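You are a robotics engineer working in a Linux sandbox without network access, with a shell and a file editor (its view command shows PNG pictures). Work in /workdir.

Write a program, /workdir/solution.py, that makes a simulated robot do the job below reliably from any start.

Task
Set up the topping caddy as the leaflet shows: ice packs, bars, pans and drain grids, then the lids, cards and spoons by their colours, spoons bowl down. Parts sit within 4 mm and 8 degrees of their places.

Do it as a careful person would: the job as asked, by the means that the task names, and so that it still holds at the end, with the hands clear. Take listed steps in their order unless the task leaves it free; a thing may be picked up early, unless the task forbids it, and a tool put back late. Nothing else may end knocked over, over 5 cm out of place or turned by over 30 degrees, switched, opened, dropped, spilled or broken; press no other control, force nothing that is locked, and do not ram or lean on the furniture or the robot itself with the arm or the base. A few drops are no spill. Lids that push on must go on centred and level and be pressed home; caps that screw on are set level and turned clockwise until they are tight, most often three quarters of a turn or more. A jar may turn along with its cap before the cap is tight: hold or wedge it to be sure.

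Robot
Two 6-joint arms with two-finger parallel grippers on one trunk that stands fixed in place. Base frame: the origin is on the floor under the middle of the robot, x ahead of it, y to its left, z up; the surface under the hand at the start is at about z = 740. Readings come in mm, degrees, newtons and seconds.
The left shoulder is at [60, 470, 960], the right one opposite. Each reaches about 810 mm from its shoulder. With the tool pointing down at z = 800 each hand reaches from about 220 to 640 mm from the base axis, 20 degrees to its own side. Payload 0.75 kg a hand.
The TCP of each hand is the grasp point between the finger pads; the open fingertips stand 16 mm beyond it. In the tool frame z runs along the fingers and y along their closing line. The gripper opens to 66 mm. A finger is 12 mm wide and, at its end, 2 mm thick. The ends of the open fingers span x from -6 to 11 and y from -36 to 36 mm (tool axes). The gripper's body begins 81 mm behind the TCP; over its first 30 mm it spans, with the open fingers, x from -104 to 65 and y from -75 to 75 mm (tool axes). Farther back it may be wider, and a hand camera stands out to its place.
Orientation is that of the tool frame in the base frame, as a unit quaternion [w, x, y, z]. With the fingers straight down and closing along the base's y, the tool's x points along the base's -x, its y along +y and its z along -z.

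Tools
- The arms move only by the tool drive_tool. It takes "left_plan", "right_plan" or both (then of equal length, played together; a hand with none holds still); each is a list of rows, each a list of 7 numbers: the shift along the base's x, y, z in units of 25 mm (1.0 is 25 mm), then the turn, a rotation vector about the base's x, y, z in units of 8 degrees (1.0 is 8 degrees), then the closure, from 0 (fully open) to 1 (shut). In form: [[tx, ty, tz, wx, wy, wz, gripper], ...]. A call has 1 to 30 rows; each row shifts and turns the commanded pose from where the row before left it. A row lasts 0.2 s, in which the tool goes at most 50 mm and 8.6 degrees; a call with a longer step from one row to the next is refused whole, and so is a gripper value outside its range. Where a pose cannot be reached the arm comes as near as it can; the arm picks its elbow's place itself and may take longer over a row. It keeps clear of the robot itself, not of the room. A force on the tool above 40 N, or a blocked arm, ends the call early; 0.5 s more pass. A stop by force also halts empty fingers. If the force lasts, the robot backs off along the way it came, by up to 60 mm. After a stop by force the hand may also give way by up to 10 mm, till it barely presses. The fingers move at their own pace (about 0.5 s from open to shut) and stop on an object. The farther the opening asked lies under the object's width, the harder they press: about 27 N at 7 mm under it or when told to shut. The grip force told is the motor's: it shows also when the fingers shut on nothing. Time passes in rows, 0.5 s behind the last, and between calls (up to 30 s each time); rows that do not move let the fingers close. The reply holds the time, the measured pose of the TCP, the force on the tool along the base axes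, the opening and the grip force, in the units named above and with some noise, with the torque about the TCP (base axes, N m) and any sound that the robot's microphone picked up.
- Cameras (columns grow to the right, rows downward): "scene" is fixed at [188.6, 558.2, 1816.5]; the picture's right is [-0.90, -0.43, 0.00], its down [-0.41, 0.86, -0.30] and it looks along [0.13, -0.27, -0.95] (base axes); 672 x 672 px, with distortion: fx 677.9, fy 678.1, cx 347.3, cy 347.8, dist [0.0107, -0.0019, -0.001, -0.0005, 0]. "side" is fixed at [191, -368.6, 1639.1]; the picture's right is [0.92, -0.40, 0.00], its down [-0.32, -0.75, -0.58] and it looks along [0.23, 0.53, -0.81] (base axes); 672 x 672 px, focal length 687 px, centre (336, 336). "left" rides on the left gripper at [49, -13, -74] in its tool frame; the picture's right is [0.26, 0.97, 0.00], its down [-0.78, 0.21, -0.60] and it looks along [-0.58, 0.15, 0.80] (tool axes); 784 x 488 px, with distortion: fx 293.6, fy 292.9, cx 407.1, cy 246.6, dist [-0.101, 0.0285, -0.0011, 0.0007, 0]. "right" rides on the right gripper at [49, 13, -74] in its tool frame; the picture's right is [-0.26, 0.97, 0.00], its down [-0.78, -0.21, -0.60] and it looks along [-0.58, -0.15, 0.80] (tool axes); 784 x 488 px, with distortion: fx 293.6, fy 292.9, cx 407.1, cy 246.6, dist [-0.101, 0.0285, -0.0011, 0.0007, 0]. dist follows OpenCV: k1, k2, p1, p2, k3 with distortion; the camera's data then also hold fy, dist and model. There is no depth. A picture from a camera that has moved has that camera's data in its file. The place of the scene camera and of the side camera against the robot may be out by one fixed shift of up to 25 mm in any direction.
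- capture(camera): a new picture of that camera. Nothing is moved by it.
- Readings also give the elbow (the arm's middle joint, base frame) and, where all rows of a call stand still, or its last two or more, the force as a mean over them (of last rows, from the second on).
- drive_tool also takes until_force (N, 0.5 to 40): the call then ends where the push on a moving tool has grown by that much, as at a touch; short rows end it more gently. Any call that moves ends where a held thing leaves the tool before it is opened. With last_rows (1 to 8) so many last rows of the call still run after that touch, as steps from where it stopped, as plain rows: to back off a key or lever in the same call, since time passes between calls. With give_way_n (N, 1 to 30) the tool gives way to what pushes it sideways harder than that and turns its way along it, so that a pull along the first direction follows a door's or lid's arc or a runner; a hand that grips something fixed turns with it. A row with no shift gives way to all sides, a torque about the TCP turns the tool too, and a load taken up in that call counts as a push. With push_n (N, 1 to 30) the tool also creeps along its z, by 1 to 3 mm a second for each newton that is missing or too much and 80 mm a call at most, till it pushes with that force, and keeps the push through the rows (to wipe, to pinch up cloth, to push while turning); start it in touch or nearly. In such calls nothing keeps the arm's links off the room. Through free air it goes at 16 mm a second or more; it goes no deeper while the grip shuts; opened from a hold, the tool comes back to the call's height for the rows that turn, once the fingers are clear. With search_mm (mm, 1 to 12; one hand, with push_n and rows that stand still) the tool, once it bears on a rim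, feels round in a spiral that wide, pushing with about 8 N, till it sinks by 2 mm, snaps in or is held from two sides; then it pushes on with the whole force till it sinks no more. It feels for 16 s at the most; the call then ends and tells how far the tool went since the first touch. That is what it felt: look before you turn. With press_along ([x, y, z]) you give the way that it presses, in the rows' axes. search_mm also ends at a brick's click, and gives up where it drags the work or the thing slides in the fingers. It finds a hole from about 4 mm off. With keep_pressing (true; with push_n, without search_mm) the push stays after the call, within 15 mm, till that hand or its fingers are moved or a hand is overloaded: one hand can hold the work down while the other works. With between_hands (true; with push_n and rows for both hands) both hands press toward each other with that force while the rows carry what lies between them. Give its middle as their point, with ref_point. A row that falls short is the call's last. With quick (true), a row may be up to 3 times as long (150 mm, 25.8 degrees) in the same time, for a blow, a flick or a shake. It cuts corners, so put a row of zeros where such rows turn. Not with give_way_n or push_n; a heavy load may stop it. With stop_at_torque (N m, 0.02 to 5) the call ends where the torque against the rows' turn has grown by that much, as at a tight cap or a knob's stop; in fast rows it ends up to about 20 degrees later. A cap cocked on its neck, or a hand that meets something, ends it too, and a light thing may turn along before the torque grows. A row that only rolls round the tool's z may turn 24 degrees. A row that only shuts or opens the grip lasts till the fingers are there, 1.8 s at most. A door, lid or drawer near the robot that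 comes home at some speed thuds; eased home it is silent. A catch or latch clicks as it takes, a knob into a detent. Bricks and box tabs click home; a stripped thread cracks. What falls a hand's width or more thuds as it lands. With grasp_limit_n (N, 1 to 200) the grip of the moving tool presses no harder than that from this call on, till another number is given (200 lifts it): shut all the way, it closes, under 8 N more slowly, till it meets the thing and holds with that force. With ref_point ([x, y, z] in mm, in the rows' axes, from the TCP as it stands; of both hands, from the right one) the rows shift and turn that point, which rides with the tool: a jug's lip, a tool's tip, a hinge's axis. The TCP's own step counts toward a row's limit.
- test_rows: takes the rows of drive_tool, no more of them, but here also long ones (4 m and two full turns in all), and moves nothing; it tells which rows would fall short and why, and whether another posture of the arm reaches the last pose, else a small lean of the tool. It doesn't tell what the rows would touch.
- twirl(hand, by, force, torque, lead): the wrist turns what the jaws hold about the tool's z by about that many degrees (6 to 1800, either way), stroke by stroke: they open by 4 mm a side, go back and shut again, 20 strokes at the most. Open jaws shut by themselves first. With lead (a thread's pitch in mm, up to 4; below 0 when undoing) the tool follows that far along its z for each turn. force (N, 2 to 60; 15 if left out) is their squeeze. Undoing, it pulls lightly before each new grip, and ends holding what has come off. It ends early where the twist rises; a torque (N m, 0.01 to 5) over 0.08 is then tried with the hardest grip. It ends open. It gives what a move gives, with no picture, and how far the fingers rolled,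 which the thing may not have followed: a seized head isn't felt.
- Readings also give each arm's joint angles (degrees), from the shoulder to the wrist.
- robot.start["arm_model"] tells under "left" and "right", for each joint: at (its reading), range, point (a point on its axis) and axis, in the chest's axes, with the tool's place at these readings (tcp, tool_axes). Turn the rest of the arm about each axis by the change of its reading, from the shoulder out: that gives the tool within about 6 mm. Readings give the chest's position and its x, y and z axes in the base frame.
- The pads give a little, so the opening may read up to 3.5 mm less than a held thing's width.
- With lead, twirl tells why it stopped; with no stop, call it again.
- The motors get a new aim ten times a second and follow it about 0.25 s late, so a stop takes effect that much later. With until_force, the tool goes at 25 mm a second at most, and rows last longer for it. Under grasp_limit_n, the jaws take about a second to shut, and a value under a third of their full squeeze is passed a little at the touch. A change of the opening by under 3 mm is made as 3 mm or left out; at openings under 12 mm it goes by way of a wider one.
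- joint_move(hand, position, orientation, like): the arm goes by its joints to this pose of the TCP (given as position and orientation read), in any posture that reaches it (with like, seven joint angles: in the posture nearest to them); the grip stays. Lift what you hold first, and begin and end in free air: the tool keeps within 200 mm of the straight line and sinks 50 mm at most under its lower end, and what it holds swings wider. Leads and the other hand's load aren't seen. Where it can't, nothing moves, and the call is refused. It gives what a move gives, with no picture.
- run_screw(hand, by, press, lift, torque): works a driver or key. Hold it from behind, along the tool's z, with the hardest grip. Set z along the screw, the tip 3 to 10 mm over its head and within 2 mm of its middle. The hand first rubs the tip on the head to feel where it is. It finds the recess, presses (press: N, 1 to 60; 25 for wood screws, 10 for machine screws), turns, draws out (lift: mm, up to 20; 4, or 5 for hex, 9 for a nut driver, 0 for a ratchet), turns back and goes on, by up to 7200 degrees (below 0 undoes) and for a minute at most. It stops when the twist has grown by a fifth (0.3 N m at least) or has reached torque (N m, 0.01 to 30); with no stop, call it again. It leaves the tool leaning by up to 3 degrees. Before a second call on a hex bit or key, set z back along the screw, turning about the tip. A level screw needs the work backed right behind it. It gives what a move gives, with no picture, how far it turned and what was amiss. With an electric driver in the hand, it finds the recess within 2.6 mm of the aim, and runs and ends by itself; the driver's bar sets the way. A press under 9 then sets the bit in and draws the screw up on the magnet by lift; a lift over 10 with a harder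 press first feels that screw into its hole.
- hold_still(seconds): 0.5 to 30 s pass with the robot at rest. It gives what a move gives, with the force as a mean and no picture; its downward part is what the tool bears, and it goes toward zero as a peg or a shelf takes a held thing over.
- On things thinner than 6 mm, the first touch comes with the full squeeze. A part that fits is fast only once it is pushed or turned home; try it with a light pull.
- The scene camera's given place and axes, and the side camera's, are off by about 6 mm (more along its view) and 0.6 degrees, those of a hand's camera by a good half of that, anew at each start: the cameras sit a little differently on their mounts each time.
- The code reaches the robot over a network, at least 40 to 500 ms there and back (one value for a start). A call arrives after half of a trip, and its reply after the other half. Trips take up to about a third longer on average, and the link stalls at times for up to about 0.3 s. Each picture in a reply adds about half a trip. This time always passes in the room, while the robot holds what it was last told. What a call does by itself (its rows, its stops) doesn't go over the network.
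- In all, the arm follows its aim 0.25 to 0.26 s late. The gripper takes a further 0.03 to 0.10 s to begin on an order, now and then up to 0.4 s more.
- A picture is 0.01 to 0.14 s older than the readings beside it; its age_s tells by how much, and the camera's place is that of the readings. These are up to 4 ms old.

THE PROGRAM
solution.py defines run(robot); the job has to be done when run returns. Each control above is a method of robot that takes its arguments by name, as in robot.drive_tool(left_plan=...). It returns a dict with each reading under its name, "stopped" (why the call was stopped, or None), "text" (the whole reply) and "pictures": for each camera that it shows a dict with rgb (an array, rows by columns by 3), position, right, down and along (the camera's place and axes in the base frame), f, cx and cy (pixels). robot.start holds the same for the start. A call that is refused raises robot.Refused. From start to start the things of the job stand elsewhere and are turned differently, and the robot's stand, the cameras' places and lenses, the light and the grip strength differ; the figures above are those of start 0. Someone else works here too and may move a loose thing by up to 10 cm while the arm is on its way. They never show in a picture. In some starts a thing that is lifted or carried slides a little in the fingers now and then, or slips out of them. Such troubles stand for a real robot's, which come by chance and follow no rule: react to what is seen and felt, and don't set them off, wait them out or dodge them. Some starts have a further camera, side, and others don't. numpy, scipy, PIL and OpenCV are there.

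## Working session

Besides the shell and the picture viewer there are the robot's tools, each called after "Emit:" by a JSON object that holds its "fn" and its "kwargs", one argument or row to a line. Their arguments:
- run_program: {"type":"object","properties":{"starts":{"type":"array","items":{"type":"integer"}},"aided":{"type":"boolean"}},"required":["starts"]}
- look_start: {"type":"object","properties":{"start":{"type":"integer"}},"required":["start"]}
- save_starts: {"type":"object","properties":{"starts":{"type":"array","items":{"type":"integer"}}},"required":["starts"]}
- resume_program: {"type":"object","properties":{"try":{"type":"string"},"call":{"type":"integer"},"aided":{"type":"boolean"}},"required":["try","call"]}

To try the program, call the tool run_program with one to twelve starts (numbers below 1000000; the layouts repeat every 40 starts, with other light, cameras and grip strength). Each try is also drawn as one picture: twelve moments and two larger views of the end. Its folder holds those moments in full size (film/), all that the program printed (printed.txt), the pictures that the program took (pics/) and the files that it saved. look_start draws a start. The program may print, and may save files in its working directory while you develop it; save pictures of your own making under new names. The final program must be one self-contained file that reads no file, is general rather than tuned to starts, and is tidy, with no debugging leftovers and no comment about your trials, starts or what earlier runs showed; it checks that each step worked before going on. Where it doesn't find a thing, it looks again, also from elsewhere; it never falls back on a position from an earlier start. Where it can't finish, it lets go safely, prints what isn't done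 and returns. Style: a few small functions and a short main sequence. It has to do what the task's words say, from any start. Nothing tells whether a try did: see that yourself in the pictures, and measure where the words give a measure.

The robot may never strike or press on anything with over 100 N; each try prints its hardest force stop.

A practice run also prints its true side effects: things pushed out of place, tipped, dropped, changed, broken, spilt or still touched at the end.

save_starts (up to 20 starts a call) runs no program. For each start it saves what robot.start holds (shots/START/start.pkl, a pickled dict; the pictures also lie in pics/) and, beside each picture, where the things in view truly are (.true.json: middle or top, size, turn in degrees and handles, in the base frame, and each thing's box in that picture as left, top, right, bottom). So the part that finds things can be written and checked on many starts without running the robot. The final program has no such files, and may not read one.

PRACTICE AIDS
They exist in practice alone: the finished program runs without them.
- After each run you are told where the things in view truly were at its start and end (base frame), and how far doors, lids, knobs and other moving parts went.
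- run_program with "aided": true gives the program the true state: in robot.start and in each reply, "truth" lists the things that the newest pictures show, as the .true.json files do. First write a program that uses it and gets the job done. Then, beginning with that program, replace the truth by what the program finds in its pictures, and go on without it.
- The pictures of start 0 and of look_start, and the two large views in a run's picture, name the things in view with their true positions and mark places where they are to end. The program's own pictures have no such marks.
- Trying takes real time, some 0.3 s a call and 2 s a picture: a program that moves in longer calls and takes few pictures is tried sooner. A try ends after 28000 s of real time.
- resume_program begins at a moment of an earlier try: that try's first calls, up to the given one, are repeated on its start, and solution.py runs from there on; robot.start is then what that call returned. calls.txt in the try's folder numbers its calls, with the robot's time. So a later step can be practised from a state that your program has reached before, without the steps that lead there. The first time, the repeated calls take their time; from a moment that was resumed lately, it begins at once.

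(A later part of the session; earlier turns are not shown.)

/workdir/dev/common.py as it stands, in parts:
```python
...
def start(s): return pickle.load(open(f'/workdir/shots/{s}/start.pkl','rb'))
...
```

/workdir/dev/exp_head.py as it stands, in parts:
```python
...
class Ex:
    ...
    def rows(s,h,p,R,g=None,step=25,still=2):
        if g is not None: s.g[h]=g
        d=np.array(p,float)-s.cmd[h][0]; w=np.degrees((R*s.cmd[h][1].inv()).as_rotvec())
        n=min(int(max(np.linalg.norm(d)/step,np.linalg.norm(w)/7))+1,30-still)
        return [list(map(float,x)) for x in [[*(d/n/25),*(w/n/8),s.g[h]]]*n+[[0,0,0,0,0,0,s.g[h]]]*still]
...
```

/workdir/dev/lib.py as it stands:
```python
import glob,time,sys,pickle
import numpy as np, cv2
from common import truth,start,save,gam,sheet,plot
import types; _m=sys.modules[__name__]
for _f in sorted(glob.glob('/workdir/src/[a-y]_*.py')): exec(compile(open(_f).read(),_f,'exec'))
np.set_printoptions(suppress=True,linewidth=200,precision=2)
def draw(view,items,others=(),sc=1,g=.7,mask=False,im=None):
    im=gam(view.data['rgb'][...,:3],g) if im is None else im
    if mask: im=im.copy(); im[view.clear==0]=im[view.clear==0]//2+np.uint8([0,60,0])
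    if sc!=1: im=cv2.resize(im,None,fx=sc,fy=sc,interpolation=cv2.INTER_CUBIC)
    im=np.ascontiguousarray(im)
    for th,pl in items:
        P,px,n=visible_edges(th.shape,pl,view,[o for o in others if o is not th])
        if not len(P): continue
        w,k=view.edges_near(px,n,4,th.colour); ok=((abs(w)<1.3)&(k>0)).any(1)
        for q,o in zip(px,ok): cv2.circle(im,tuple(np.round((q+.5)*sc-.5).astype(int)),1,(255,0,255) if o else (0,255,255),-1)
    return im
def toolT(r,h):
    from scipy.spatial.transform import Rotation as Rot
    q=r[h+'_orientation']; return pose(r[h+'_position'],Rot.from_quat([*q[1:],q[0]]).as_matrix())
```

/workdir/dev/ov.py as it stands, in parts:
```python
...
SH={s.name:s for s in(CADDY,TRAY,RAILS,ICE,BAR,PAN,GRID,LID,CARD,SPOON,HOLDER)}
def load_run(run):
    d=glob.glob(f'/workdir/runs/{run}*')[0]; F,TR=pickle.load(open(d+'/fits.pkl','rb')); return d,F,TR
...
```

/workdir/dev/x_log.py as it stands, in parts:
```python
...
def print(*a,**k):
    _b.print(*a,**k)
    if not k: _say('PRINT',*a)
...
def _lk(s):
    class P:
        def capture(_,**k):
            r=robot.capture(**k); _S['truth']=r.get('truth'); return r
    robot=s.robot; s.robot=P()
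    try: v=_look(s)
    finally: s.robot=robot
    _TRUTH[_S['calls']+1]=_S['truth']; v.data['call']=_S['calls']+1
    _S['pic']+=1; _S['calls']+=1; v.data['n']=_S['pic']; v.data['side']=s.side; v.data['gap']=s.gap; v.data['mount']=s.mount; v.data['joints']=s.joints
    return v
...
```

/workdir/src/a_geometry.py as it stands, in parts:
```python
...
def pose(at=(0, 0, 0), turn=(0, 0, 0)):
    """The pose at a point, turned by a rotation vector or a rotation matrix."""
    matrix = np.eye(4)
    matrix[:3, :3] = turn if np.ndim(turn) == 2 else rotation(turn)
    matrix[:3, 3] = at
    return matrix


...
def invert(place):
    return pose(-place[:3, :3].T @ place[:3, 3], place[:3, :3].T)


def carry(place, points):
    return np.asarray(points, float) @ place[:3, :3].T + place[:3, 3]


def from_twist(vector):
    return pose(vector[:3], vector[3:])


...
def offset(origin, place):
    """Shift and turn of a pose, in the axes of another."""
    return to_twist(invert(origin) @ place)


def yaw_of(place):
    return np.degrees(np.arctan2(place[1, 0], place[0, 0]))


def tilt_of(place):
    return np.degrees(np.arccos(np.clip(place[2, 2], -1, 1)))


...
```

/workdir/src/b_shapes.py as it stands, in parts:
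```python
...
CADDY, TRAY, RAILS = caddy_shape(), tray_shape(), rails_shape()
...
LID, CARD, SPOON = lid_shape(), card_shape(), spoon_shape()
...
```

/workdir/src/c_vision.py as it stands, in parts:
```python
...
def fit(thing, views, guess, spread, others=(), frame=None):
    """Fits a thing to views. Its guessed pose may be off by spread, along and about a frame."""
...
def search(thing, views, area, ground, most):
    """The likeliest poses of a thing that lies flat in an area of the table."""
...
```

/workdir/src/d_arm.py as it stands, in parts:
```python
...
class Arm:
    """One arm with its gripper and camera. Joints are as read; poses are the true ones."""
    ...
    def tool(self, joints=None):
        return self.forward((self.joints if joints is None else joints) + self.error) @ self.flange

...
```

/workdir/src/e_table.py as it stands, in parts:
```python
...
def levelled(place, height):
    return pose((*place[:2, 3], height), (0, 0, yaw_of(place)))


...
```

```bash
cd /workdir/dev; sed -i "s/v.data\['joints'\]=s.joints/v.data['joints']=s.joints; v.data['base']=v.place/" x_log.py
cat > ev.py <<'EOF'
"""ev.py RUN [kind] : logged fits against the truth, in the thing's axes"""
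from ov import *
from scipy.optimize import least_squares
KEY={'ice pack':'ice','bar':'pan bar','pan':'topping pan','drain grid':'grid','lid':'lid','card':'card','spoon':'spoon','caddy':'caddy'}
class R: pass
def add_base(F):
    if 'base' in F[-1]['views'][0][0]: return
    r=R(); r.start=start(0)
    for side in('left','right'):
        a=Arm(r,side); vs=[f['views'][0] for f in F if f['who'] in('look_at','look_at_caddy') and f['views'][0][0]['side']==side][:40]
        def res(x):
            a.error,a.flange=x[:6],from_twist(x[6:]); return np.concatenate([offset(a.tool(d['joints'])@d['mount'],p) for d,p in vs]+[x*1e-4])
        res(least_squares(res,np.zeros(12)).x)
        for f in F:
            for d,p in f['views']:
                if d['side']==side: d['base']=a.tool(d['joints'])@d['mount']
def middle(sh,p): return carry(p,sh.bounds.mean(0))
def cases(run,whos=('look_at','look_at_held','hand_over')):
    d,F,TR=load_run(run); add_base(F); offs=[]
    for f in F:
        if f['who']=='look_at_caddy' and f['support']>.7:
            t=[t for t in TR[f['views'][0][0]['call']] if 'caddy' in t['name']]
            if t: offs.append(middle(CADDY,f['place'])-t[0]['centre'])
    off=np.median(offs,0)
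    for i,f in enumerate(F):
        if f['who'] not in whos or f['shape'] not in KEY: continue
        data,vp=f['views'][0]; toB=pose(-off)@data['base']@invert(vp); sh=SH[f['shape']]
        tr=[t for t in TR.get(data['call']) or [] if KEY[f['shape']] in t['name']]
        if not tr: continue
        t=min(tr,key=lambda t:np.linalg.norm(middle(sh,toB@f['place'])-t['centre']))
        if np.linalg.norm(middle(sh,toB@f['place'])-t['centre'])>25: continue
        yield d,i,f,t,toB
def err(f,t,toB,place):
    sh=SH[f['shape']]; p=toB@place; e=middle(sh,p)-t['centre']
    return np.r_[levelled(p,0)[:3,:3].T@e if sh is not SPOON else e,tilt_of(p)-t['tilt'] if sh is not SPOON else 0,(yaw_of(p)-t['yaw']+90)%180-90 if sh is not SPOON else 0]
if __name__=='__main__':
    for d,i,f,t,toB in cases(sys.argv[1]):
        if len(sys.argv)>2 and sys.argv[2] not in f['shape']: continue
        print(i,f['views'][0][0]['call'],f['views'][0][0]['side'][0],f['who'][8:],f['colour'] or '',f['shape'],'%.2f'%f['support'],err(f,t,toB,f['place']).round(1),t['centre'],t['tilt'])
EOF
python ev.py 010_start11 bar; python ev.py 010_start11 ice; python ev.py 010_start0 bar; python ev.py 010_start23 bar
```

```text
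148 204 r   bar 0.89 [-1.  -1.8 -0.3  2.5 -0.8] [373.0, -240.0, 756.0] 0
149 211 r held  bar 0.80 [-0.  -1.3 -0.   1.4 -0. ] [372.0, -242.0, 781.0] 0
150 213 r held  bar 0.83 [ 0.2 -0.1 -4.   1.7 -0.2] [297.0, 43.0, 779.0] 1
151 219 r   bar 0.87 [ 0.6 -1.3 -1.3 -4.9 -0.4] [295.0, 42.0, 752.0] 6
152 222 l   bar 0.90 [-1.   0.8 -1.6 -2.9 -0.4] [295.0, 42.0, 752.0] 6
153 229 l held  bar 0.90 [-1.   1.3 -3.5  2.6 -0.7] [295.0, 44.0, 776.0] 5
154 231 l held  bar 0.89 [-1.7  0.5 -5.5 -0.8 -1. ] [480.0, 196.0, 848.0] 4
156 237 l held  bar 0.90 [-0.9  0.1 -6.4 -1.4 -0.4] [480.0, 196.0, 833.0] 4
157 245 l held  bar 0.93 [-0.4 -0.1 -6.  -4.5 -1.5] [479.0, 196.0, 834.0] 5
158 253 l held  bar 0.94 [-1.2 -0.7 -5.4 -3.5 -1.3] [478.0, 196.0, 835.0] 5
160 261 l   bar 0.92 [-0.   0.6 -0.4  0.1 -0.5] [479.0, 198.0, 804.0] 0
161 264 r   bar 0.74 [-1.3 -1.8  0.8  1.1 -0.7] [372.0, -276.0, 756.0] 0
162 270 r held  bar 0.88 [-0.3 -0.4  0.1  0.7 -0.1] [371.0, -278.0, 783.0] 1
163 272 r held  bar 0.82 [ 0.7  1.6 -2.7 -0.1 -0.2] [294.0, 44.0, 775.0] 1
164 280 r   bar 0.74 [-1.2  0.4 -0.7 -3.9 -0.1] [296.0, 44.0, 752.0] 6
165 283 l   bar 0.91 [ 0.   1.3 -0.8 -4.5 -0.9] [296.0, 44.0, 752.0] 6
166 289 l held  bar 0.73 [-0.7  0.5 -2.3 -2.3 -0.3] [295.0, 45.0, 775.0] 5
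167 291 l held  bar 0.85 [-1.3  0.6 -3.5 -1.5 -0.3] [466.0, 121.0, 849.0] 6
169 299 l held  bar 0.85 [-1.1 -2.2 -4.4 -1.3 -0.6] [464.0, 121.0, 833.0] 4
170 307 l held  bar 0.83 [-0.6 -4.5 -5.1 -2.9 -1.4] [468.0, 122.0, 834.0] 4
171 315 l held  bar 0.82 [-0.8 -5.2 -4.9 -3.8 -0.8] [469.0, 120.0, 835.0] 4
172 323 l held  bar 0.81 [-0.7 -4.9 -4.5 -3.9 -1.2] [469.0, 122.0, 832.0] 4
173 331 l held  bar 0.83 [-1.  -4.8 -4.9 -4.3 -1.4] [469.0, 123.0, 830.0] 5
174 340 l held  bar 0.86 [-1.  -4.2 -5.9 -0.9 -1.1] [468.0, 122.0, 833.0] 3
175 342 l held  bar 0.80 [-1.3 -5.7 -5.3 -4.8 -0.7] [468.0, 120.0, 845.0] 5
177 351 l held  bar 0.83 [-1.2 -4.6 -6.4 -1.7 -0.9] [470.0, 122.0, 837.0] 4
179 362 l   bar 0.94 [ 0.2 -4.7 -6.  -3.6 -1.1] [470.0, 122.0, 810.0] 6
121 52 r  blue ice pack 1.00 [ 0.  -0.4  2.1  0.3 -0.8] [527.0, -64.0, 754.0] 0
122 62 r  blue ice pack 1.00 [ 0.3 -0.5  1.9  0.1 -0.8] [527.0, -64.0, 754.0] 0
123 69 r held blue ice pack 0.96 [-0.4 -0.9  1.3 -1.1 -0.7] [524.0, -66.0, 770.0] 2
124 71 r held blue ice pack 0.34 [ -1.2  -0.9  -3.7 -26.1   0.5] [347.0, 32.0, 800.0] 30
125 71 r held blue ice pack 0.97 [-0.7  0.1  0.4  0.1  0. ] [347.0, 32.0, 800.0] 30
126 81 r  blue ice pack 0.95 [-0.5  0.2 -0.3  1.4 -0.2] [337.0, 28.0, 750.0] 0
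127 84 l  blue ice pack 0.93 [ 0.1 -0.1  0.1  1.5 -0.1] [337.0, 28.0, 750.0] 0
128 92 l held blue ice pack 1.00 [-0.3 -0.7  0.9  1.5 -0.2] [334.0, 31.0, 770.0] 1
129 95 l held blue ice pack 0.99 [-0.1  0.5  0.3  0.5 -0.3] [482.0, 210.0, 844.0] 2
131 104 l held blue ice pack 0.92 [-0.2  0.5  1.   0.6 -0.5] [481.0, 210.0, 830.0] 0
133 118 l  blue ice pack 0.95 [-0.6 -0.3  1.4  1.6 -0.6] [483.0, 210.0, 762.0] 0
134 121 r  blue ice pack 1.00 [-0.  -0.8  1.8  0.7 -0.9] [525.0, -142.0, 754.0] 0
135 127 r held blue ice pack 1.00 [ 0.1 -0.1  1.3  0.1 -0.8] [523.0, -143.0, 775.0] 1
136 129 r held blue ice pack 0.99 [-0.3  0.3 -0.4  0.5 -0.9] [338.0, 25.0, 786.0] 1
137 136 r  blue ice pack 1.00 [-0.1 -0.3 -0.1  0.4 -0.9] [336.0, 23.0, 750.0] 0
138 139 l  blue ice pack 1.00 [ 0.4 -0.6  0.2  1.  -0.9] [336.0, 23.0, 750.0] 0
139 149 l  blue ice pack 1.00 [ 0.5 -0.6 -0.1  1.4 -0.8] [336.0, 23.0, 750.0] 0
140 155 l held blue ice pack 1.00 [-0.3 -0.7  0.6  0.8 -0.9] [335.0, 26.0, 772.0] 1
141 157 l held blue ice pack 0.90 [ 0.5 -0.3  0.   1.  -0.5] [461.0, 110.0, 850.0] 2
143 165 l held blue ice pack 0.88 [ 0.8 -0.1  0.4 -0.4 -0.3] [462.0, 111.0, 833.0] 1
144 176 l held blue ice pack 0.82 [ 0.7 -0.5  1.  -0.2 -0.4] [459.0, 113.0, 827.0] 1
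145 187 l held blue ice pack 0.85 [ 0.8  0.1  1.1 -0.3 -0.5] [461.0, 111.0, 829.0] 1
147 201 l  blue ice pack 0.97 [-0.7 -0.5  1.5  0.9 -0.2] [462.0, 113.0, 762.0] 0
158 277 r   bar 0.93 [ 0.4  3.5 -1.2  0.5  0.2] [362.0, -139.0, 756.0] 0
159 285 r held  bar 0.86 [ 0.3  3.3  1.   2.2 -0.1] [359.0, -139.0, 780.0] 1
160 287 r held  bar 0.79 [ 0.9 -1.2  0.4 -1.  -0.8] [306.0, 23.0, 791.0] 12
161 297 r   bar 0.78 [ 0.8 -2.5  3.6  1.1  0.3] [301.0, 26.0, 759.0] 1
162 300 l   bar 0.67 [1.3 0.  3.6 1.4 0.4] [301.0, 26.0, 759.0] 1
163 308 l held  bar 0.77 [ 1.6  0.1  4.2  4.3 -0. ] [300.0, 28.0, 783.0] 0
164 310 l held  bar 0.79 [ 0.6 -0.3  5.7 -4.3 -0. ] [389.0, 267.0, 837.0] 5
166 318 l held  bar 0.84 [ 0.7 -0.3  1.5  1.5 -0.9] [381.0, 271.0, 820.0] 3
167 327 l held  bar 0.81 [-0.3 -0.5 -0.5 -5.4 -1. ] [383.0, 270.0, 826.0] 7
169 338 l   bar 0.98 [-0.1 -0.5 -0.3  0.6 -0.6] [384.0, 269.0, 804.0] 0
170 341 r   bar 0.80 [1.  5.7 0.8 6.9 0.1] [362.0, -175.0, 756.0] 0
171 350 r held  bar 0.67 [-0.5  3.2  3.5  0.7  0.1] [360.0, -175.0, 783.0] 7
172 352 r held  bar 0.80 [ 1.2 -1.   0.9 -4.7 -0.4] [326.0, 29.0, 786.0] 9
173 362 r   bar 0.86 [ 1.4 -4.4 -2.   2.9 -0.4] [330.0, 24.0, 759.0] 0
174 365 l   bar 0.87 [ 1.  -3.  -2.5  3.8 -0.3] [330.0, 24.0, 759.0] 0
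175 376 l   bar 0.88 [ 1.  -3.2 -2.4  4.5 -0.2] [330.0, 24.0, 759.0] 0
176 382 l held  bar 0.80 [ 1.4 -0.1 -0.9  3.   0.1] [329.0, 25.0, 781.0] 4
177 385 l held  bar 0.88 [ 0.7  1.  -2.2 -0.5 -0.4] [457.0, 237.0, 846.0] 3
179 393 l held  bar 0.91 [ 0.9  0.9 -2.3 -4.5 -0.4] [454.0, 241.0, 829.0] 5
181 404 l   bar 0.97 [-0.1  1.3  0.2  1.1 -0.3] [454.0, 240.0, 804.0] 0
145 187 r   bar 0.91 [ 0.  -1.5 -0.4  2.1  0.4] [367.0, -175.0, 756.0] 0
146 193 r held  bar 0.67 [-1.6 -1.5 -0.6  4.4  1.1] [367.0, -175.0, 782.0] 1
147 195 r held  bar 0.74 [-1.5 -0.2 -2.6 -1.6 -0.4] [329.0, -46.0, 791.0] 6
148 205 r   bar 0.81 [-1.7 -0.2  3.7  1.4  0.3] [330.0, -44.0, 759.0] 0
149 208 l   bar 0.73 [-1.4  1.6  4.3  2.6  0.6] [330.0, -44.0, 759.0] 0
150 214 l held  bar 0.65 [-1.3  2.   1.   0.8 -0. ] [328.0, -41.0, 782.0] 1
151 216 l held  bar 0.78 [-0.2 -0.  -0.7 -0.1  0.5] [477.0, 226.0, 833.0] 1
154 227 l   bar 0.92 [-1.7 -0.1 -1.9  4.3  0.5] [476.0, 225.0, 804.0] 0
155 230 r   bar 0.79 [-0.3 -2.4 -1.2  5.9 -0. ] [367.0, -211.0, 756.0] 0
156 236 r held  bar 0.79 [-1.  -2.  -2.2  3.6  1.2] [365.0, -211.0, 782.0] 5
157 238 r held  bar 0.73 [-1.3 -0.  -1.5 -3.3  1.1] [331.0, -46.0, 790.0] 5
158 248 r   bar 0.92 [-1.3 -0.5  0.7  0.5  0.3] [330.0, -45.0, 759.0] 0
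159 251 l   bar 0.83 [-1.8  1.  -1.3  2.5  0.5] [330.0, -45.0, 759.0] 0
160 257 l held  bar 0.93 [-2.5  0.7 -4.4  1.   0.4] [329.0, -43.0, 783.0] 1
161 259 l held  bar 0.94 [-0.5  0.4 -0.9 -0.2  0. ] [474.0, 146.0, 841.0] 1
163 267 l held  bar 0.89 [-1.1  0.6 -0.9 -0.2 -0.1] [473.0, 151.0, 828.0] 1
164 275 l held  bar 0.97 [-1.   0.8 -1.4 -0.6  0.2] [472.0, 150.0, 828.0] 1
166 286 l   bar 0.89 [-1.6  0.5 -1.4  4.1  0.6] [473.0, 149.0, 804.0] 0
```

```bash
cd /workdir/dev; rm -f ../v/a.png; python ov.py 010_start11 165 167 171 179 | cut -c1-150
```

```text
165 bar sup 0.91 [297.85  45.32 751.25   0.4    2.33 179.13] [([479.0, 198.0, 804.0], 79.0, 0), ([296.0, 44.0, 752.0], 0.0, 6)]
167 bar sup 0.85 [ -15.51    1.28   14.83  126.75 -126.85    7.52] [([479.0, 198.0, 804.0], 79.0, 0), ([466.0, 121.0, 849.0], 79.0, 6)]
171 bar sup 0.82 [ -10.71    1.44   17.21 -125.96  125.42  -11.21] [([479.0, 198.0, 804.0], 79.0, 0), ([469.0, 120.0, 835.0], 79.0, 4)]
179 bar sup 0.94 [ 467.21  125.3   804.1     0.29   -2.72 -101.02] [([479.0, 198.0, 804.0], 79.0, 0), ([470.0, 122.0, 810.0], 80.0, 6)]
```

View /workdir/v/a.png

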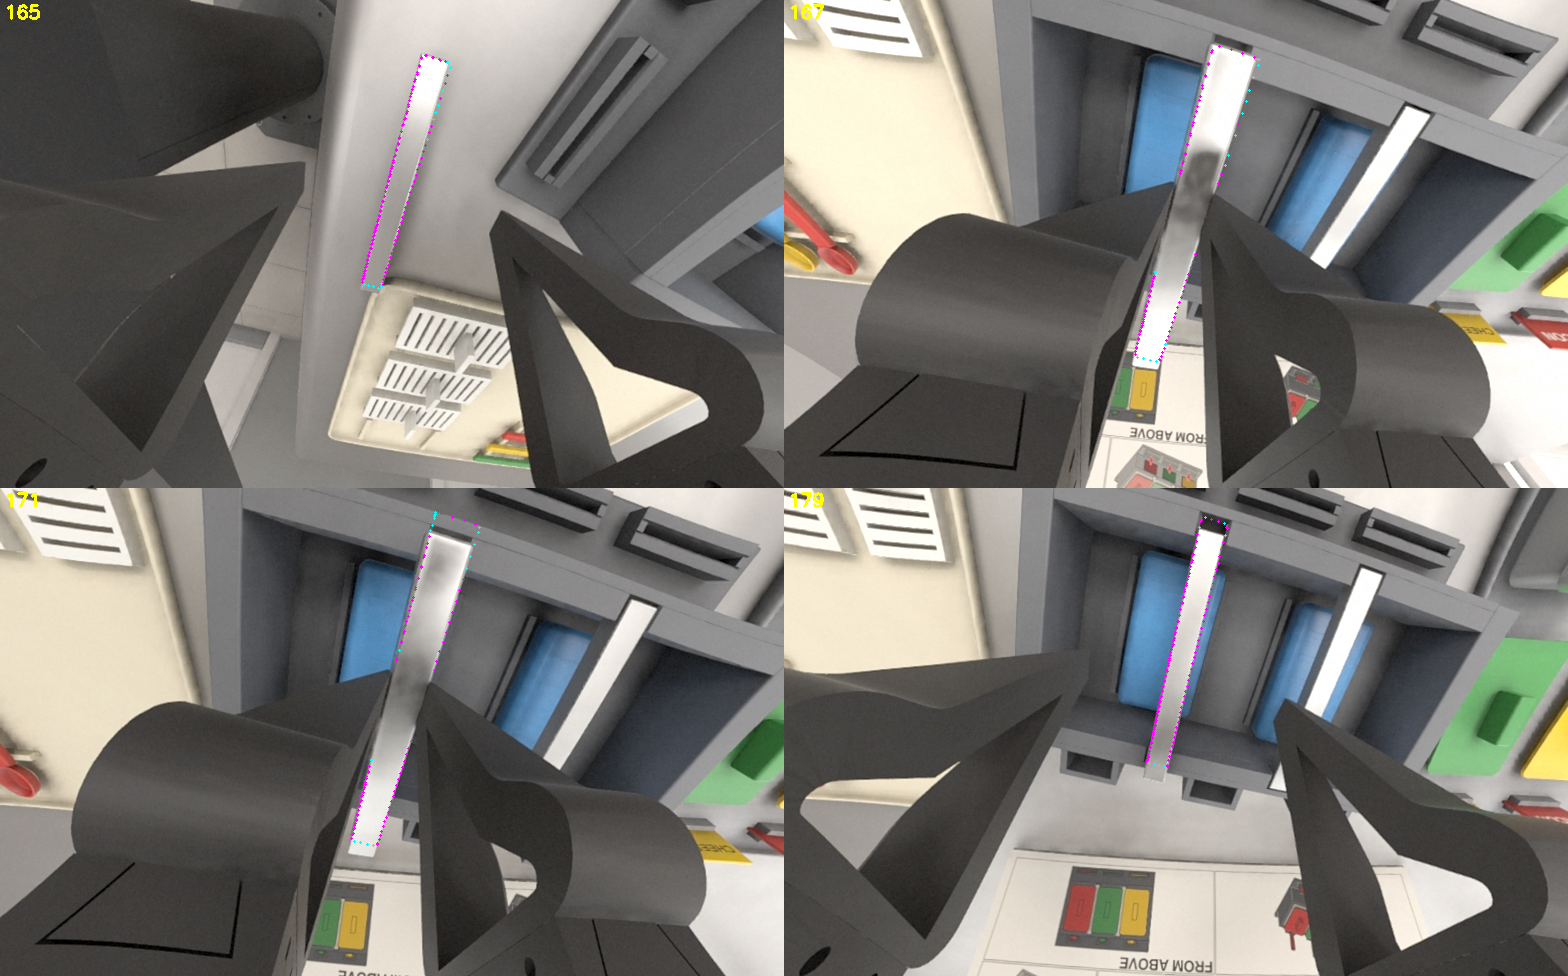

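```bash
cd /workdir/dev; cat > ev2.py <<'EOF'
"""ev2.py RUN... : summary of logged fits (or refits with --refit) against the truth"""
from ev import *
import collections
runs=[a for a in sys.argv[1:] if not a.startswith('-')]; rows=collections.defaultdict(list)
only=[a[2:] for a in sys.argv[1:] if a.startswith('-k')]
for run in runs:
    seen=collections.Counter()
    for d,i,f,t,toB in cases(run):
        if only and not any(o in f['shape'] for o in only): continue
        key=(f['shape'],f['who']); k2=(key,f['colour'],tuple(np.round(np.array(t['centre'])/30))); seen[k2]+=1
        if seen[k2]>2: continue
        place,sup=f['place'],f['support']
        if '--refit' in sys.argv:
            th,vs,ot=rec(d,f); r=fit(th,vs,f['guess'],f['spread'],ot,f['frame']); place,sup=r.place,r.support
        e=err(f,t,toB,place); rows[key].append(np.r_[e,sup])
        if '-v' in sys.argv: print(run,i,f['views'][0][0]['side'][0],key,f['colour'],'%.2f'%sup,e.round(1),t['centre'],t['tilt'])
for k in sorted(rows):
    a=np.array(rows[k]); g=a[a[:,5]>.55]
    if len(g): print('%-34s n%3d bad%2d mean'%(k,len(a),len(a)-len(g)),g.mean(0).round(2),'std',g.std(0).round(1),'max',abs(g[:,:5]).max(0).round(1))
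EOF
python ev2.py 010_start0 010_start11 010_start23
```

```text
('bar', 'look_at')                 n 22 bad 0 mean [-0.28 -0.43 -0.18  1.54 -0.06  0.86] std [1.  2.3 2.3 2.7 0.5 0.1] max [1.8 5.7 6.  6.9 1.1]
('bar', 'look_at_held')            n 30 bad 0 mean [-0.36 -0.02 -1.2  -0.27 -0.16  0.82] std [1.  1.5 2.8 2.6 0.6 0.1] max [2.5 4.5 6.4 5.4 1.4]
('card', 'look_at')                n 13 bad 0 mean [0.18 1.08 0.05 1.28 0.02 0.85] std [2.3 1.3 2.5 1.2 0.5 0.1] max [6.7 3.4 6.4 5.1 1. ]
('card', 'look_at_held')           n 15 bad 1 mean [ 0.66  0.73 -0.91  0.25 -0.05  0.92] std [1.  1.2 2.3 0.6 0.5 0.1] max [2.3 4.  5.6 1.4 1. ]
('drain grid', 'look_at')          n 12 bad 0 mean [-0.09 -0.52  0.28  0.3   0.04  0.94] std [0.5 1.  0.8 0.2 0.5 0. ] max [0.8 2.7 1.4 0.7 1. ]
('drain grid', 'look_at_held')     n 18 bad 0 mean [ 1.05 -0.28  0.32  0.06 -0.07  0.9 ] std [1.3 0.8 0.8 0.4 0.5 0.1] max [3.4 2.7 1.8 0.7 1. ]
('ice pack', 'look_at')            n 21 bad 1 mean [-0.22  0.25  0.93  0.94  0.07  0.98] std [0.9 1.3 1.2 0.5 0.5 0. ] max [2.3 3.4 3.3 1.9 1. ]
('ice pack', 'look_at_held')       n 23 bad 1 mean [-0.3  -0.13  0.34  0.19  0.01  0.93] std [0.7 0.8 0.7 0.6 0.5 0.1] max [2.  2.3 1.6 1.5 0.9]
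('lid', 'look_at')                 n 14 bad 0 mean [ 0.24  0.47 -0.01  0.45 -0.18  0.98] std [1.  1.  1.  0.5 0.5 0. ] max [2.6 2.7 2.  1.6 1. ]
('lid', 'look_at_held')            n 20 bad 0 mean [ 0.35  0.29 -0.73 -0.14 -0.2   0.98] std [0.8 1.  0.9 0.5 0.5 0. ] max [2.3 3.  2.  0.8 1. ]
('pan', 'look_at')                 n 18 bad 0 mean [ 0.2   0.1  -0.09 -0.67  0.06  0.76] std [0.8 1.7 4.2 4.  0.5 0.1] max [ 1.7  4.4 16.2 16.1  0.9]
('pan', 'look_at_held')            n 26 bad 0 mean [ 0.15  0.65  0.58 -0.06  0.04  0.79] std [0.7 1.1 1.  0.8 0.5 0.1] max [1.9 4.3 2.7 1.9 1. ]
('spoon', 'hand_over')             n  8 bad 0 mean [ 1.88 -1.07 -0.47  0.    0.    0.7 ] std [1.4 0.5 1.1 0.  0.  0.1] max [3.3 1.8 2.1 0.  0. ]
('spoon', 'look_at')               n 11 bad 1 mean [-1.25 -0.36  1.39  0.    0.    0.9 ] std [1.9 1.  1.8 0.  0.  0.1] max [4.3 1.6 4.7 0.  0. ]
('spoon', 'look_at_held')          n 49 bad 1 mean [ 1.22  0.09 -1.48  0.    0.    0.85] std [3.  1.3 3.8 0.  0.  0.1] max [ 7.6  3.2 19.8  0.   0. ]
```

```bash
cd /workdir/dev; python ev2.py 010_start0 010_start11 010_start23 -v -kpan -kcard -kspoon | awk '{print}' | python -c "
import sys,re
for l in sys.stdin:
    m=re.search(r'\[([^\]]*)\]',l)
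    if m and l.startswith('010'):
        e=[abs(float(x)) for x in m.group(1).split()]
        if max(e)>3.2: print(l.strip())
"
```

```text
010_start0 265 r ('spoon', 'look_at') yellow 0.98 [-3.8 -1.2 -0.2  0.   0. ] [530.0, -135.0, 753.0] 90
010_start0 267 r ('spoon', 'look_at_held') yellow 0.96 [-3.3 -0.6 -1.3  0.   0. ] [431.0, -77.0, 889.0] 28
010_start0 275 l ('spoon', 'look_at') yellow 0.84 [-0.9 -1.6  3.3  0.   0. ] [379.0, 353.0, 814.0] 0
010_start0 276 r ('spoon', 'look_at') green 0.99 [-4.3 -1.4 -1.6  0.   0. ] [530.0, -173.0, 753.0] 90
010_start0 277 r ('spoon', 'look_at_held') green 1.00 [-3.6 -2.5 -2.3  0.   0. ] [529.0, -175.0, 778.0] 89
010_start0 285 l ('spoon', 'look_at') green 0.12 [-0.9 -3.2  3.4  0.   0. ] [448.0, 327.0, 814.0] 4
010_start11 195 l ('pan', 'look_at') None 0.74 [ 0.3 -1.5 -3.9 -2.6 -0.7] [472.0, 158.0, 805.0] 5
010_start11 203 l ('pan', 'look_at') None 0.68 [ 0.6 -0.8 -2.  -3.8 -0.7] [457.0, 84.0, 805.0] 5
010_start11 334 l ('card', 'look_at') yellow 0.62 [-6.7  1.6 -6.4  1.3 -0.6] [589.0, 377.0, 764.0] 0
010_start11 335 l ('card', 'look_at_held') yellow 0.43 [-7.8  1.6 -7.4 -0.2 -0.5] [584.0, 378.0, 787.0] 2
010_start11 336 l ('card', 'look_at_held') yellow 0.88 [ 0.7  1.3 -5.6  1.3  0.5] [584.0, 378.0, 787.0] 2
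010_start11 337 l ('card', 'look_at_held') yellow 0.88 [ 1.2  1.  -4.5 -0.2  0.1] [397.0, 252.0, 820.0] 2
010_start11 357 l ('card', 'look_at') green 0.74 [-0.1  1.5  3.7  5.1 -0.4] [378.0, 179.0, 772.0] 0
010_start11 372 l ('spoon', 'look_at_held') yellow 0.68 [ 4.1  0.7 -1.3  0.   0. ] [555.0, 220.0, 885.0] 3
010_start11 373 l ('spoon', 'look_at_held') yellow 0.68 [ 4.1 -0.  -2.   0.   0. ] [555.0, 219.0, 891.0] 3
010_start11 374 l ('spoon', 'look_at_held') yellow 0.68 [ 3.7  0.4 -1.5  0.   0. ] [556.0, 220.0, 894.0] 2
010_start11 387 l ('spoon', 'look_at_held') yellow 0.76 [ 5.4  0.6 -1.9  0.   0. ] [556.0, 219.0, 884.0] 3
010_start11 389 l ('spoon', 'look_at_held') yellow 0.74 [ 4.8  0.5 -2.   0.   0. ] [555.0, 219.0, 882.0] 3
010_start11 392 l ('spoon', 'look_at_held') yellow 0.75 [ 5.3  0.4 -2.3  0.   0. ] [554.0, 220.0, 883.0] 3
010_start11 406 l ('spoon', 'look_at_held') green 0.93 [ 3.3  0.2 -2.5  0.   0. ] [550.0, 149.0, 930.0] 34
010_start11 408 l ('spoon', 'look_at_held') green 0.91 [ 3.9  1.4 -3.4  0.   0. ] [580.0, 193.0, 965.0] 24
010_start11 409 l ('spoon', 'look_at_held') green 0.81 [ 5.6  1.4 -3.6  0.   0. ] [627.0, 263.0, 1102.0] 44
010_start11 410 l ('spoon', 'look_at_held') green 0.97 [ 7.6  0.9 -3.   0.   0. ] [626.0, 275.0, 1175.0] 52
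010_start11 411 l ('spoon', 'look_at_held') green 0.93 [ 5.8  2.  -5.5  0.   0. ] [591.0, 265.0, 1033.0] 36
010_start11 412 l ('spoon', 'look_at_held') green 0.92 [ 4.6  2.2 -5.9  0.   0. ] [546.0, 254.0, 933.0] 28
010_start11 413 l ('spoon', 'look_at_held') green 0.91 [ 3.5  2.5 -5.9  0.   0. ] [522.0, 228.0, 932.0] 22
010_start11 414 l ('spoon', 'look_at_held') green 0.92 [ 4.3  0.7 -6.3  0.   0. ] [532.0, 194.0, 968.0] 23
010_start11 416 l ('spoon', 'look_at_held') green 0.82 [ 4.7 -1.1 -5.   0.   0. ] [544.0, 149.0, 1013.0] 18
010_start11 417 l ('spoon', 'look_at_held') green 0.93 [ 3.  -2.1 -5.1  0.   0. ] [505.0, 83.0, 964.0] 15
010_start11 418 l ('spoon', 'look_at_held') green 0.90 [ 2.4 -2.2 -5.   0.   0. ] [503.0, 85.0, 912.0] 11
010_start11 420 l ('spoon', 'look_at_held') green 0.60 [ -0.8  -3.2 -19.8   0.    0. ] [492.0, 97.0, 888.0] 11
010_start23 174 l ('pan', 'look_at_held') None 0.73 [-1.   3.3  1.5  0.6  0.4] [347.0, 506.0, 795.0] 0
010_start23 180 l ('pan', 'look_at') None 0.61 [-0.5  3.9  1.9  0.4  0.4] [346.0, 599.0, 769.0] 0
010_start23 181 l ('pan', 'look_at_held') None 0.71 [-0.4  4.3  1.5  0.4  0.8] [346.0, 598.0, 794.0] 0
010_start23 189 l ('pan', 'look_at') None 0.67 [  1.1  -4.4 -16.2 -16.1   0.2] [471.0, 110.0, 816.0] 17
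010_start23 272 l ('card', 'look_at') green 0.90 [1.6 3.4 0.3 0.6 0.1] [576.0, 596.0, 764.0] 0
010_start23 273 l ('card', 'look_at_held') green 0.97 [ 2.3  4.   0.2 -0.1  0.4] [574.0, 595.0, 787.0] 1
010_start23 290 l ('spoon', 'look_at_held') yellow 0.75 [-1.6  2.6  3.5  0.   0. ] [550.0, 259.0, 889.0] 3
010_start23 292 l ('spoon', 'look_at_held') yellow 0.69 [-2.8  3.2  4.3  0.   0. ] [552.0, 260.0, 882.0] 1
010_start23 294 l ('spoon', 'look_at') yellow 0.80 [-3.   1.3  4.7  0.   0. ] [553.0, 260.0, 814.0] 0
010_start23 298 l ('spoon', 'hand_over') green 0.75 [ 3.3 -0.8 -1.   0.   0. ] [407.0, -97.0, 854.0] 30
```

```bash
cd /workdir/dev; rm -f ../v/a.png; python ov.py 010_start23 180 181 186 189 | cut -c1-100; grep -n "fit#18[4-9]" ../runs/010_start23/log.txt | cut -c1-150; awk '/fit#186/{p=1} p{print} /fit#189/{exit}' ../runs/010_start23/log.txt | cut -c1-180
```

```text
180 pan sup 0.61 [334.55 600.81 770.9    0.33  -0.31  91.4 ] [([476.0, 225.0, 804.0], 88.0, 0), ([47
181 pan sup 0.71 [   3.52   55.91   36.02   -0.2  -179.27   -0.43] [([476.0, 225.0, 804.0], 88.0, 0)
186 pan sup 0.79 [   3.52   53.38   43.05   -0.11 -179.29   -7.44] [([476.0, 225.0, 804.0], 88.0, 0)
189 pan sup 0.67 [458.94 111.38 799.85  -0.83  -0.57 -91.78] [([476.0, 225.0, 804.0], 88.0, 0), ([47
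560: 309  747 c365    fit#184 pan pic [365] sup 0.79 n 233 [-0.1 -0.2  0.1  0.1  0.1 -0.1]
570: 314  759 c373    fit#185 pan pic [373] sup 0.79 n 233 [-0.  -0.   0.6 -0.3  0.  -0. ]
580: 319  771 c381    fit#186 pan pic [381] sup 0.79 n 233 [ 0.   0.  -0.4  0.3  0.   0. ]
588: 322  780 c387    fit#187 pan pic [387] sup 0.76 n 233 [ 0.  -0.   0.3 -0.3  0.1  0. ]
603: 330  801 c399    fit#188 caddy pic [399] sup 0.64 n 178 [-0.3 -0.   0.1  0.1 -0.  -0. ]
604: 330  801 c399    fit#189 pan pic [399] sup 0.67 n 332 [-0.1 -0.3  1.1  0.2 -0.9 -0.1]
 319  771 c381    fit#186 pan pic [381] sup 0.79 n 233 [ 0.   0.  -0.4  0.3  0.   0. ]
 319  771 c381    lower 
 319  773 c382      L to [409.4 113.7 876. ] d 7 miss [2.  0.3 3.9] [ 0.3 -0.2  0.2] q [-48  31  80   5  62  44] gap 2.0 F [ 6 -5 -2] 
 320  774 c383      L to [409.4 113.7 876. ] d 4 miss [-0.7 -1.4  0.3] [-0.1  0.  -0.2] q [-48  31  80   4  61  45] gap 2.1 F [ 5 -6 -1] 
 320  776 c384      L to [409.4 113.7 876. ] d 2 miss [-0.4 -0.2 -0.3] [-0.  -0.2  0.1] q [-48  31  81   5  61  44] gap 2.1 F [ 2 -3 -2] 
 321  778 c385      L to [409.4 113.7 868. ] d 8 miss [0.5 0.2 5.3] [-0.6 -0.3  0. ] q [-48  31  81   4  60  45] gap 2.0 F [ 1 -1  1] C
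 321  778 c385     -> False
 321  780 c386    L to [409.4 112.5 888. ] d 15 miss [-0.2  2.7 -2.7] [-0.   0.3  0.1] q [-48  30  80   4  63  45] gap 2.1 F [ 0 -1 -3] 
 322  780 c387    fit#187 pan pic [387] sup 0.76 n 233 [ 0.  -0.   0.3 -0.3  0.1  0. ]
 322  780 c387    lower 
 323  782 c388      L to [410.6 112.5 876.3] d 10 miss [-0.2 -1.9  6.5] [-0.3 -0.5 -0.3] q [-48  31  79   4  62  45] gap 2.1 F [-2  3 -1] 
 323  783 c389      L to [410.6 112.5 876.3] d 7 miss [ 0.6 -1.4  0.9] [-0.4 -0.1 -0.1] q [-48  32  80   4  61  45] gap 2.0 F [-1  0  2] 
 324  785 c390      L to [410.6 112.5 876.3] d 2 miss [ 0.2  1.  -0.8] [ 0.4 -0.   0.2] q [-48  32  80   4  62  45] gap 2.1 F [0 1 0] 
 324  786 c391      L to [410.6 112.5 876.3] d 1 miss [-0.2  0.3 -1.2] [0.1 0.1 0.2] q [-48  32  80   4  62  45] gap 2.1 F [ 1 -2 -1] 
 325  788 c392      L to [410.6 112.5 876.3] d 1 miss [-0.1 -0.   0.8] [ 0.   0.3 -0.3] q [-48  32  79   4  62  45] gap 2.1 F [-1  2 -3] 
 326  790 c393      L to [410.6 112.5 868.3] d 9 miss [ 0.2 -0.9  1.9] [-0.3 -0.   0.3] q [-48  32  80   4  61  45] gap 2.1 F [-1  0  1] C
 327  792 c394      L to [410.6 112.5 854.3] d 16 miss [-4.6 -3.   0.9] [-0.2  0.2 -0.1] q [-48  33  82   4  58  44] gap 2.1 F [-5  2  4] C
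 328  794 c395      L to [410.6 112.5 836.3] d 20 miss [-7.8 -3.1  1.1] [-0.   0.4 -0.4] q [-48  34  83   4  56  44] gap 2.3 F [-6  4  6] C
 328  794 c395     -> True
 328  794 c395    let_go 
 328  796 c396      L grip 15.1 gap 15.5 force 0.4 moved [ 4.3  5.1  1.3 -0.3  0.1 -0. ]
 329  798 c397      L to [401.4 109.7 857.3] d 22 miss [-0.8  1.3 -3.3] [-0.   0.2  0.3] q [-48  32  83   4  58  44] gap 15.3 F [ 1  0 -2] 
 330  801 c398      L to [399.  110.1 892.2] d 38 miss [ 1.4 -1.1 -0.9] [ 0.2 -0.2 -0.3] q [-49  30  80   4  64  44] gap 66.0 F [ 2 -1 -2] 
 330  801 c399    fit#188 caddy pic [399] sup 0.64 n 178 [-0.3 -0.   0.1  0.1 -0.  -0. ]
 330  801 c399    fit#189 pan pic [399] sup 0.67 n 332 [-0.1 -0.3  1.1  0.2 -0.9 -0.1]
```

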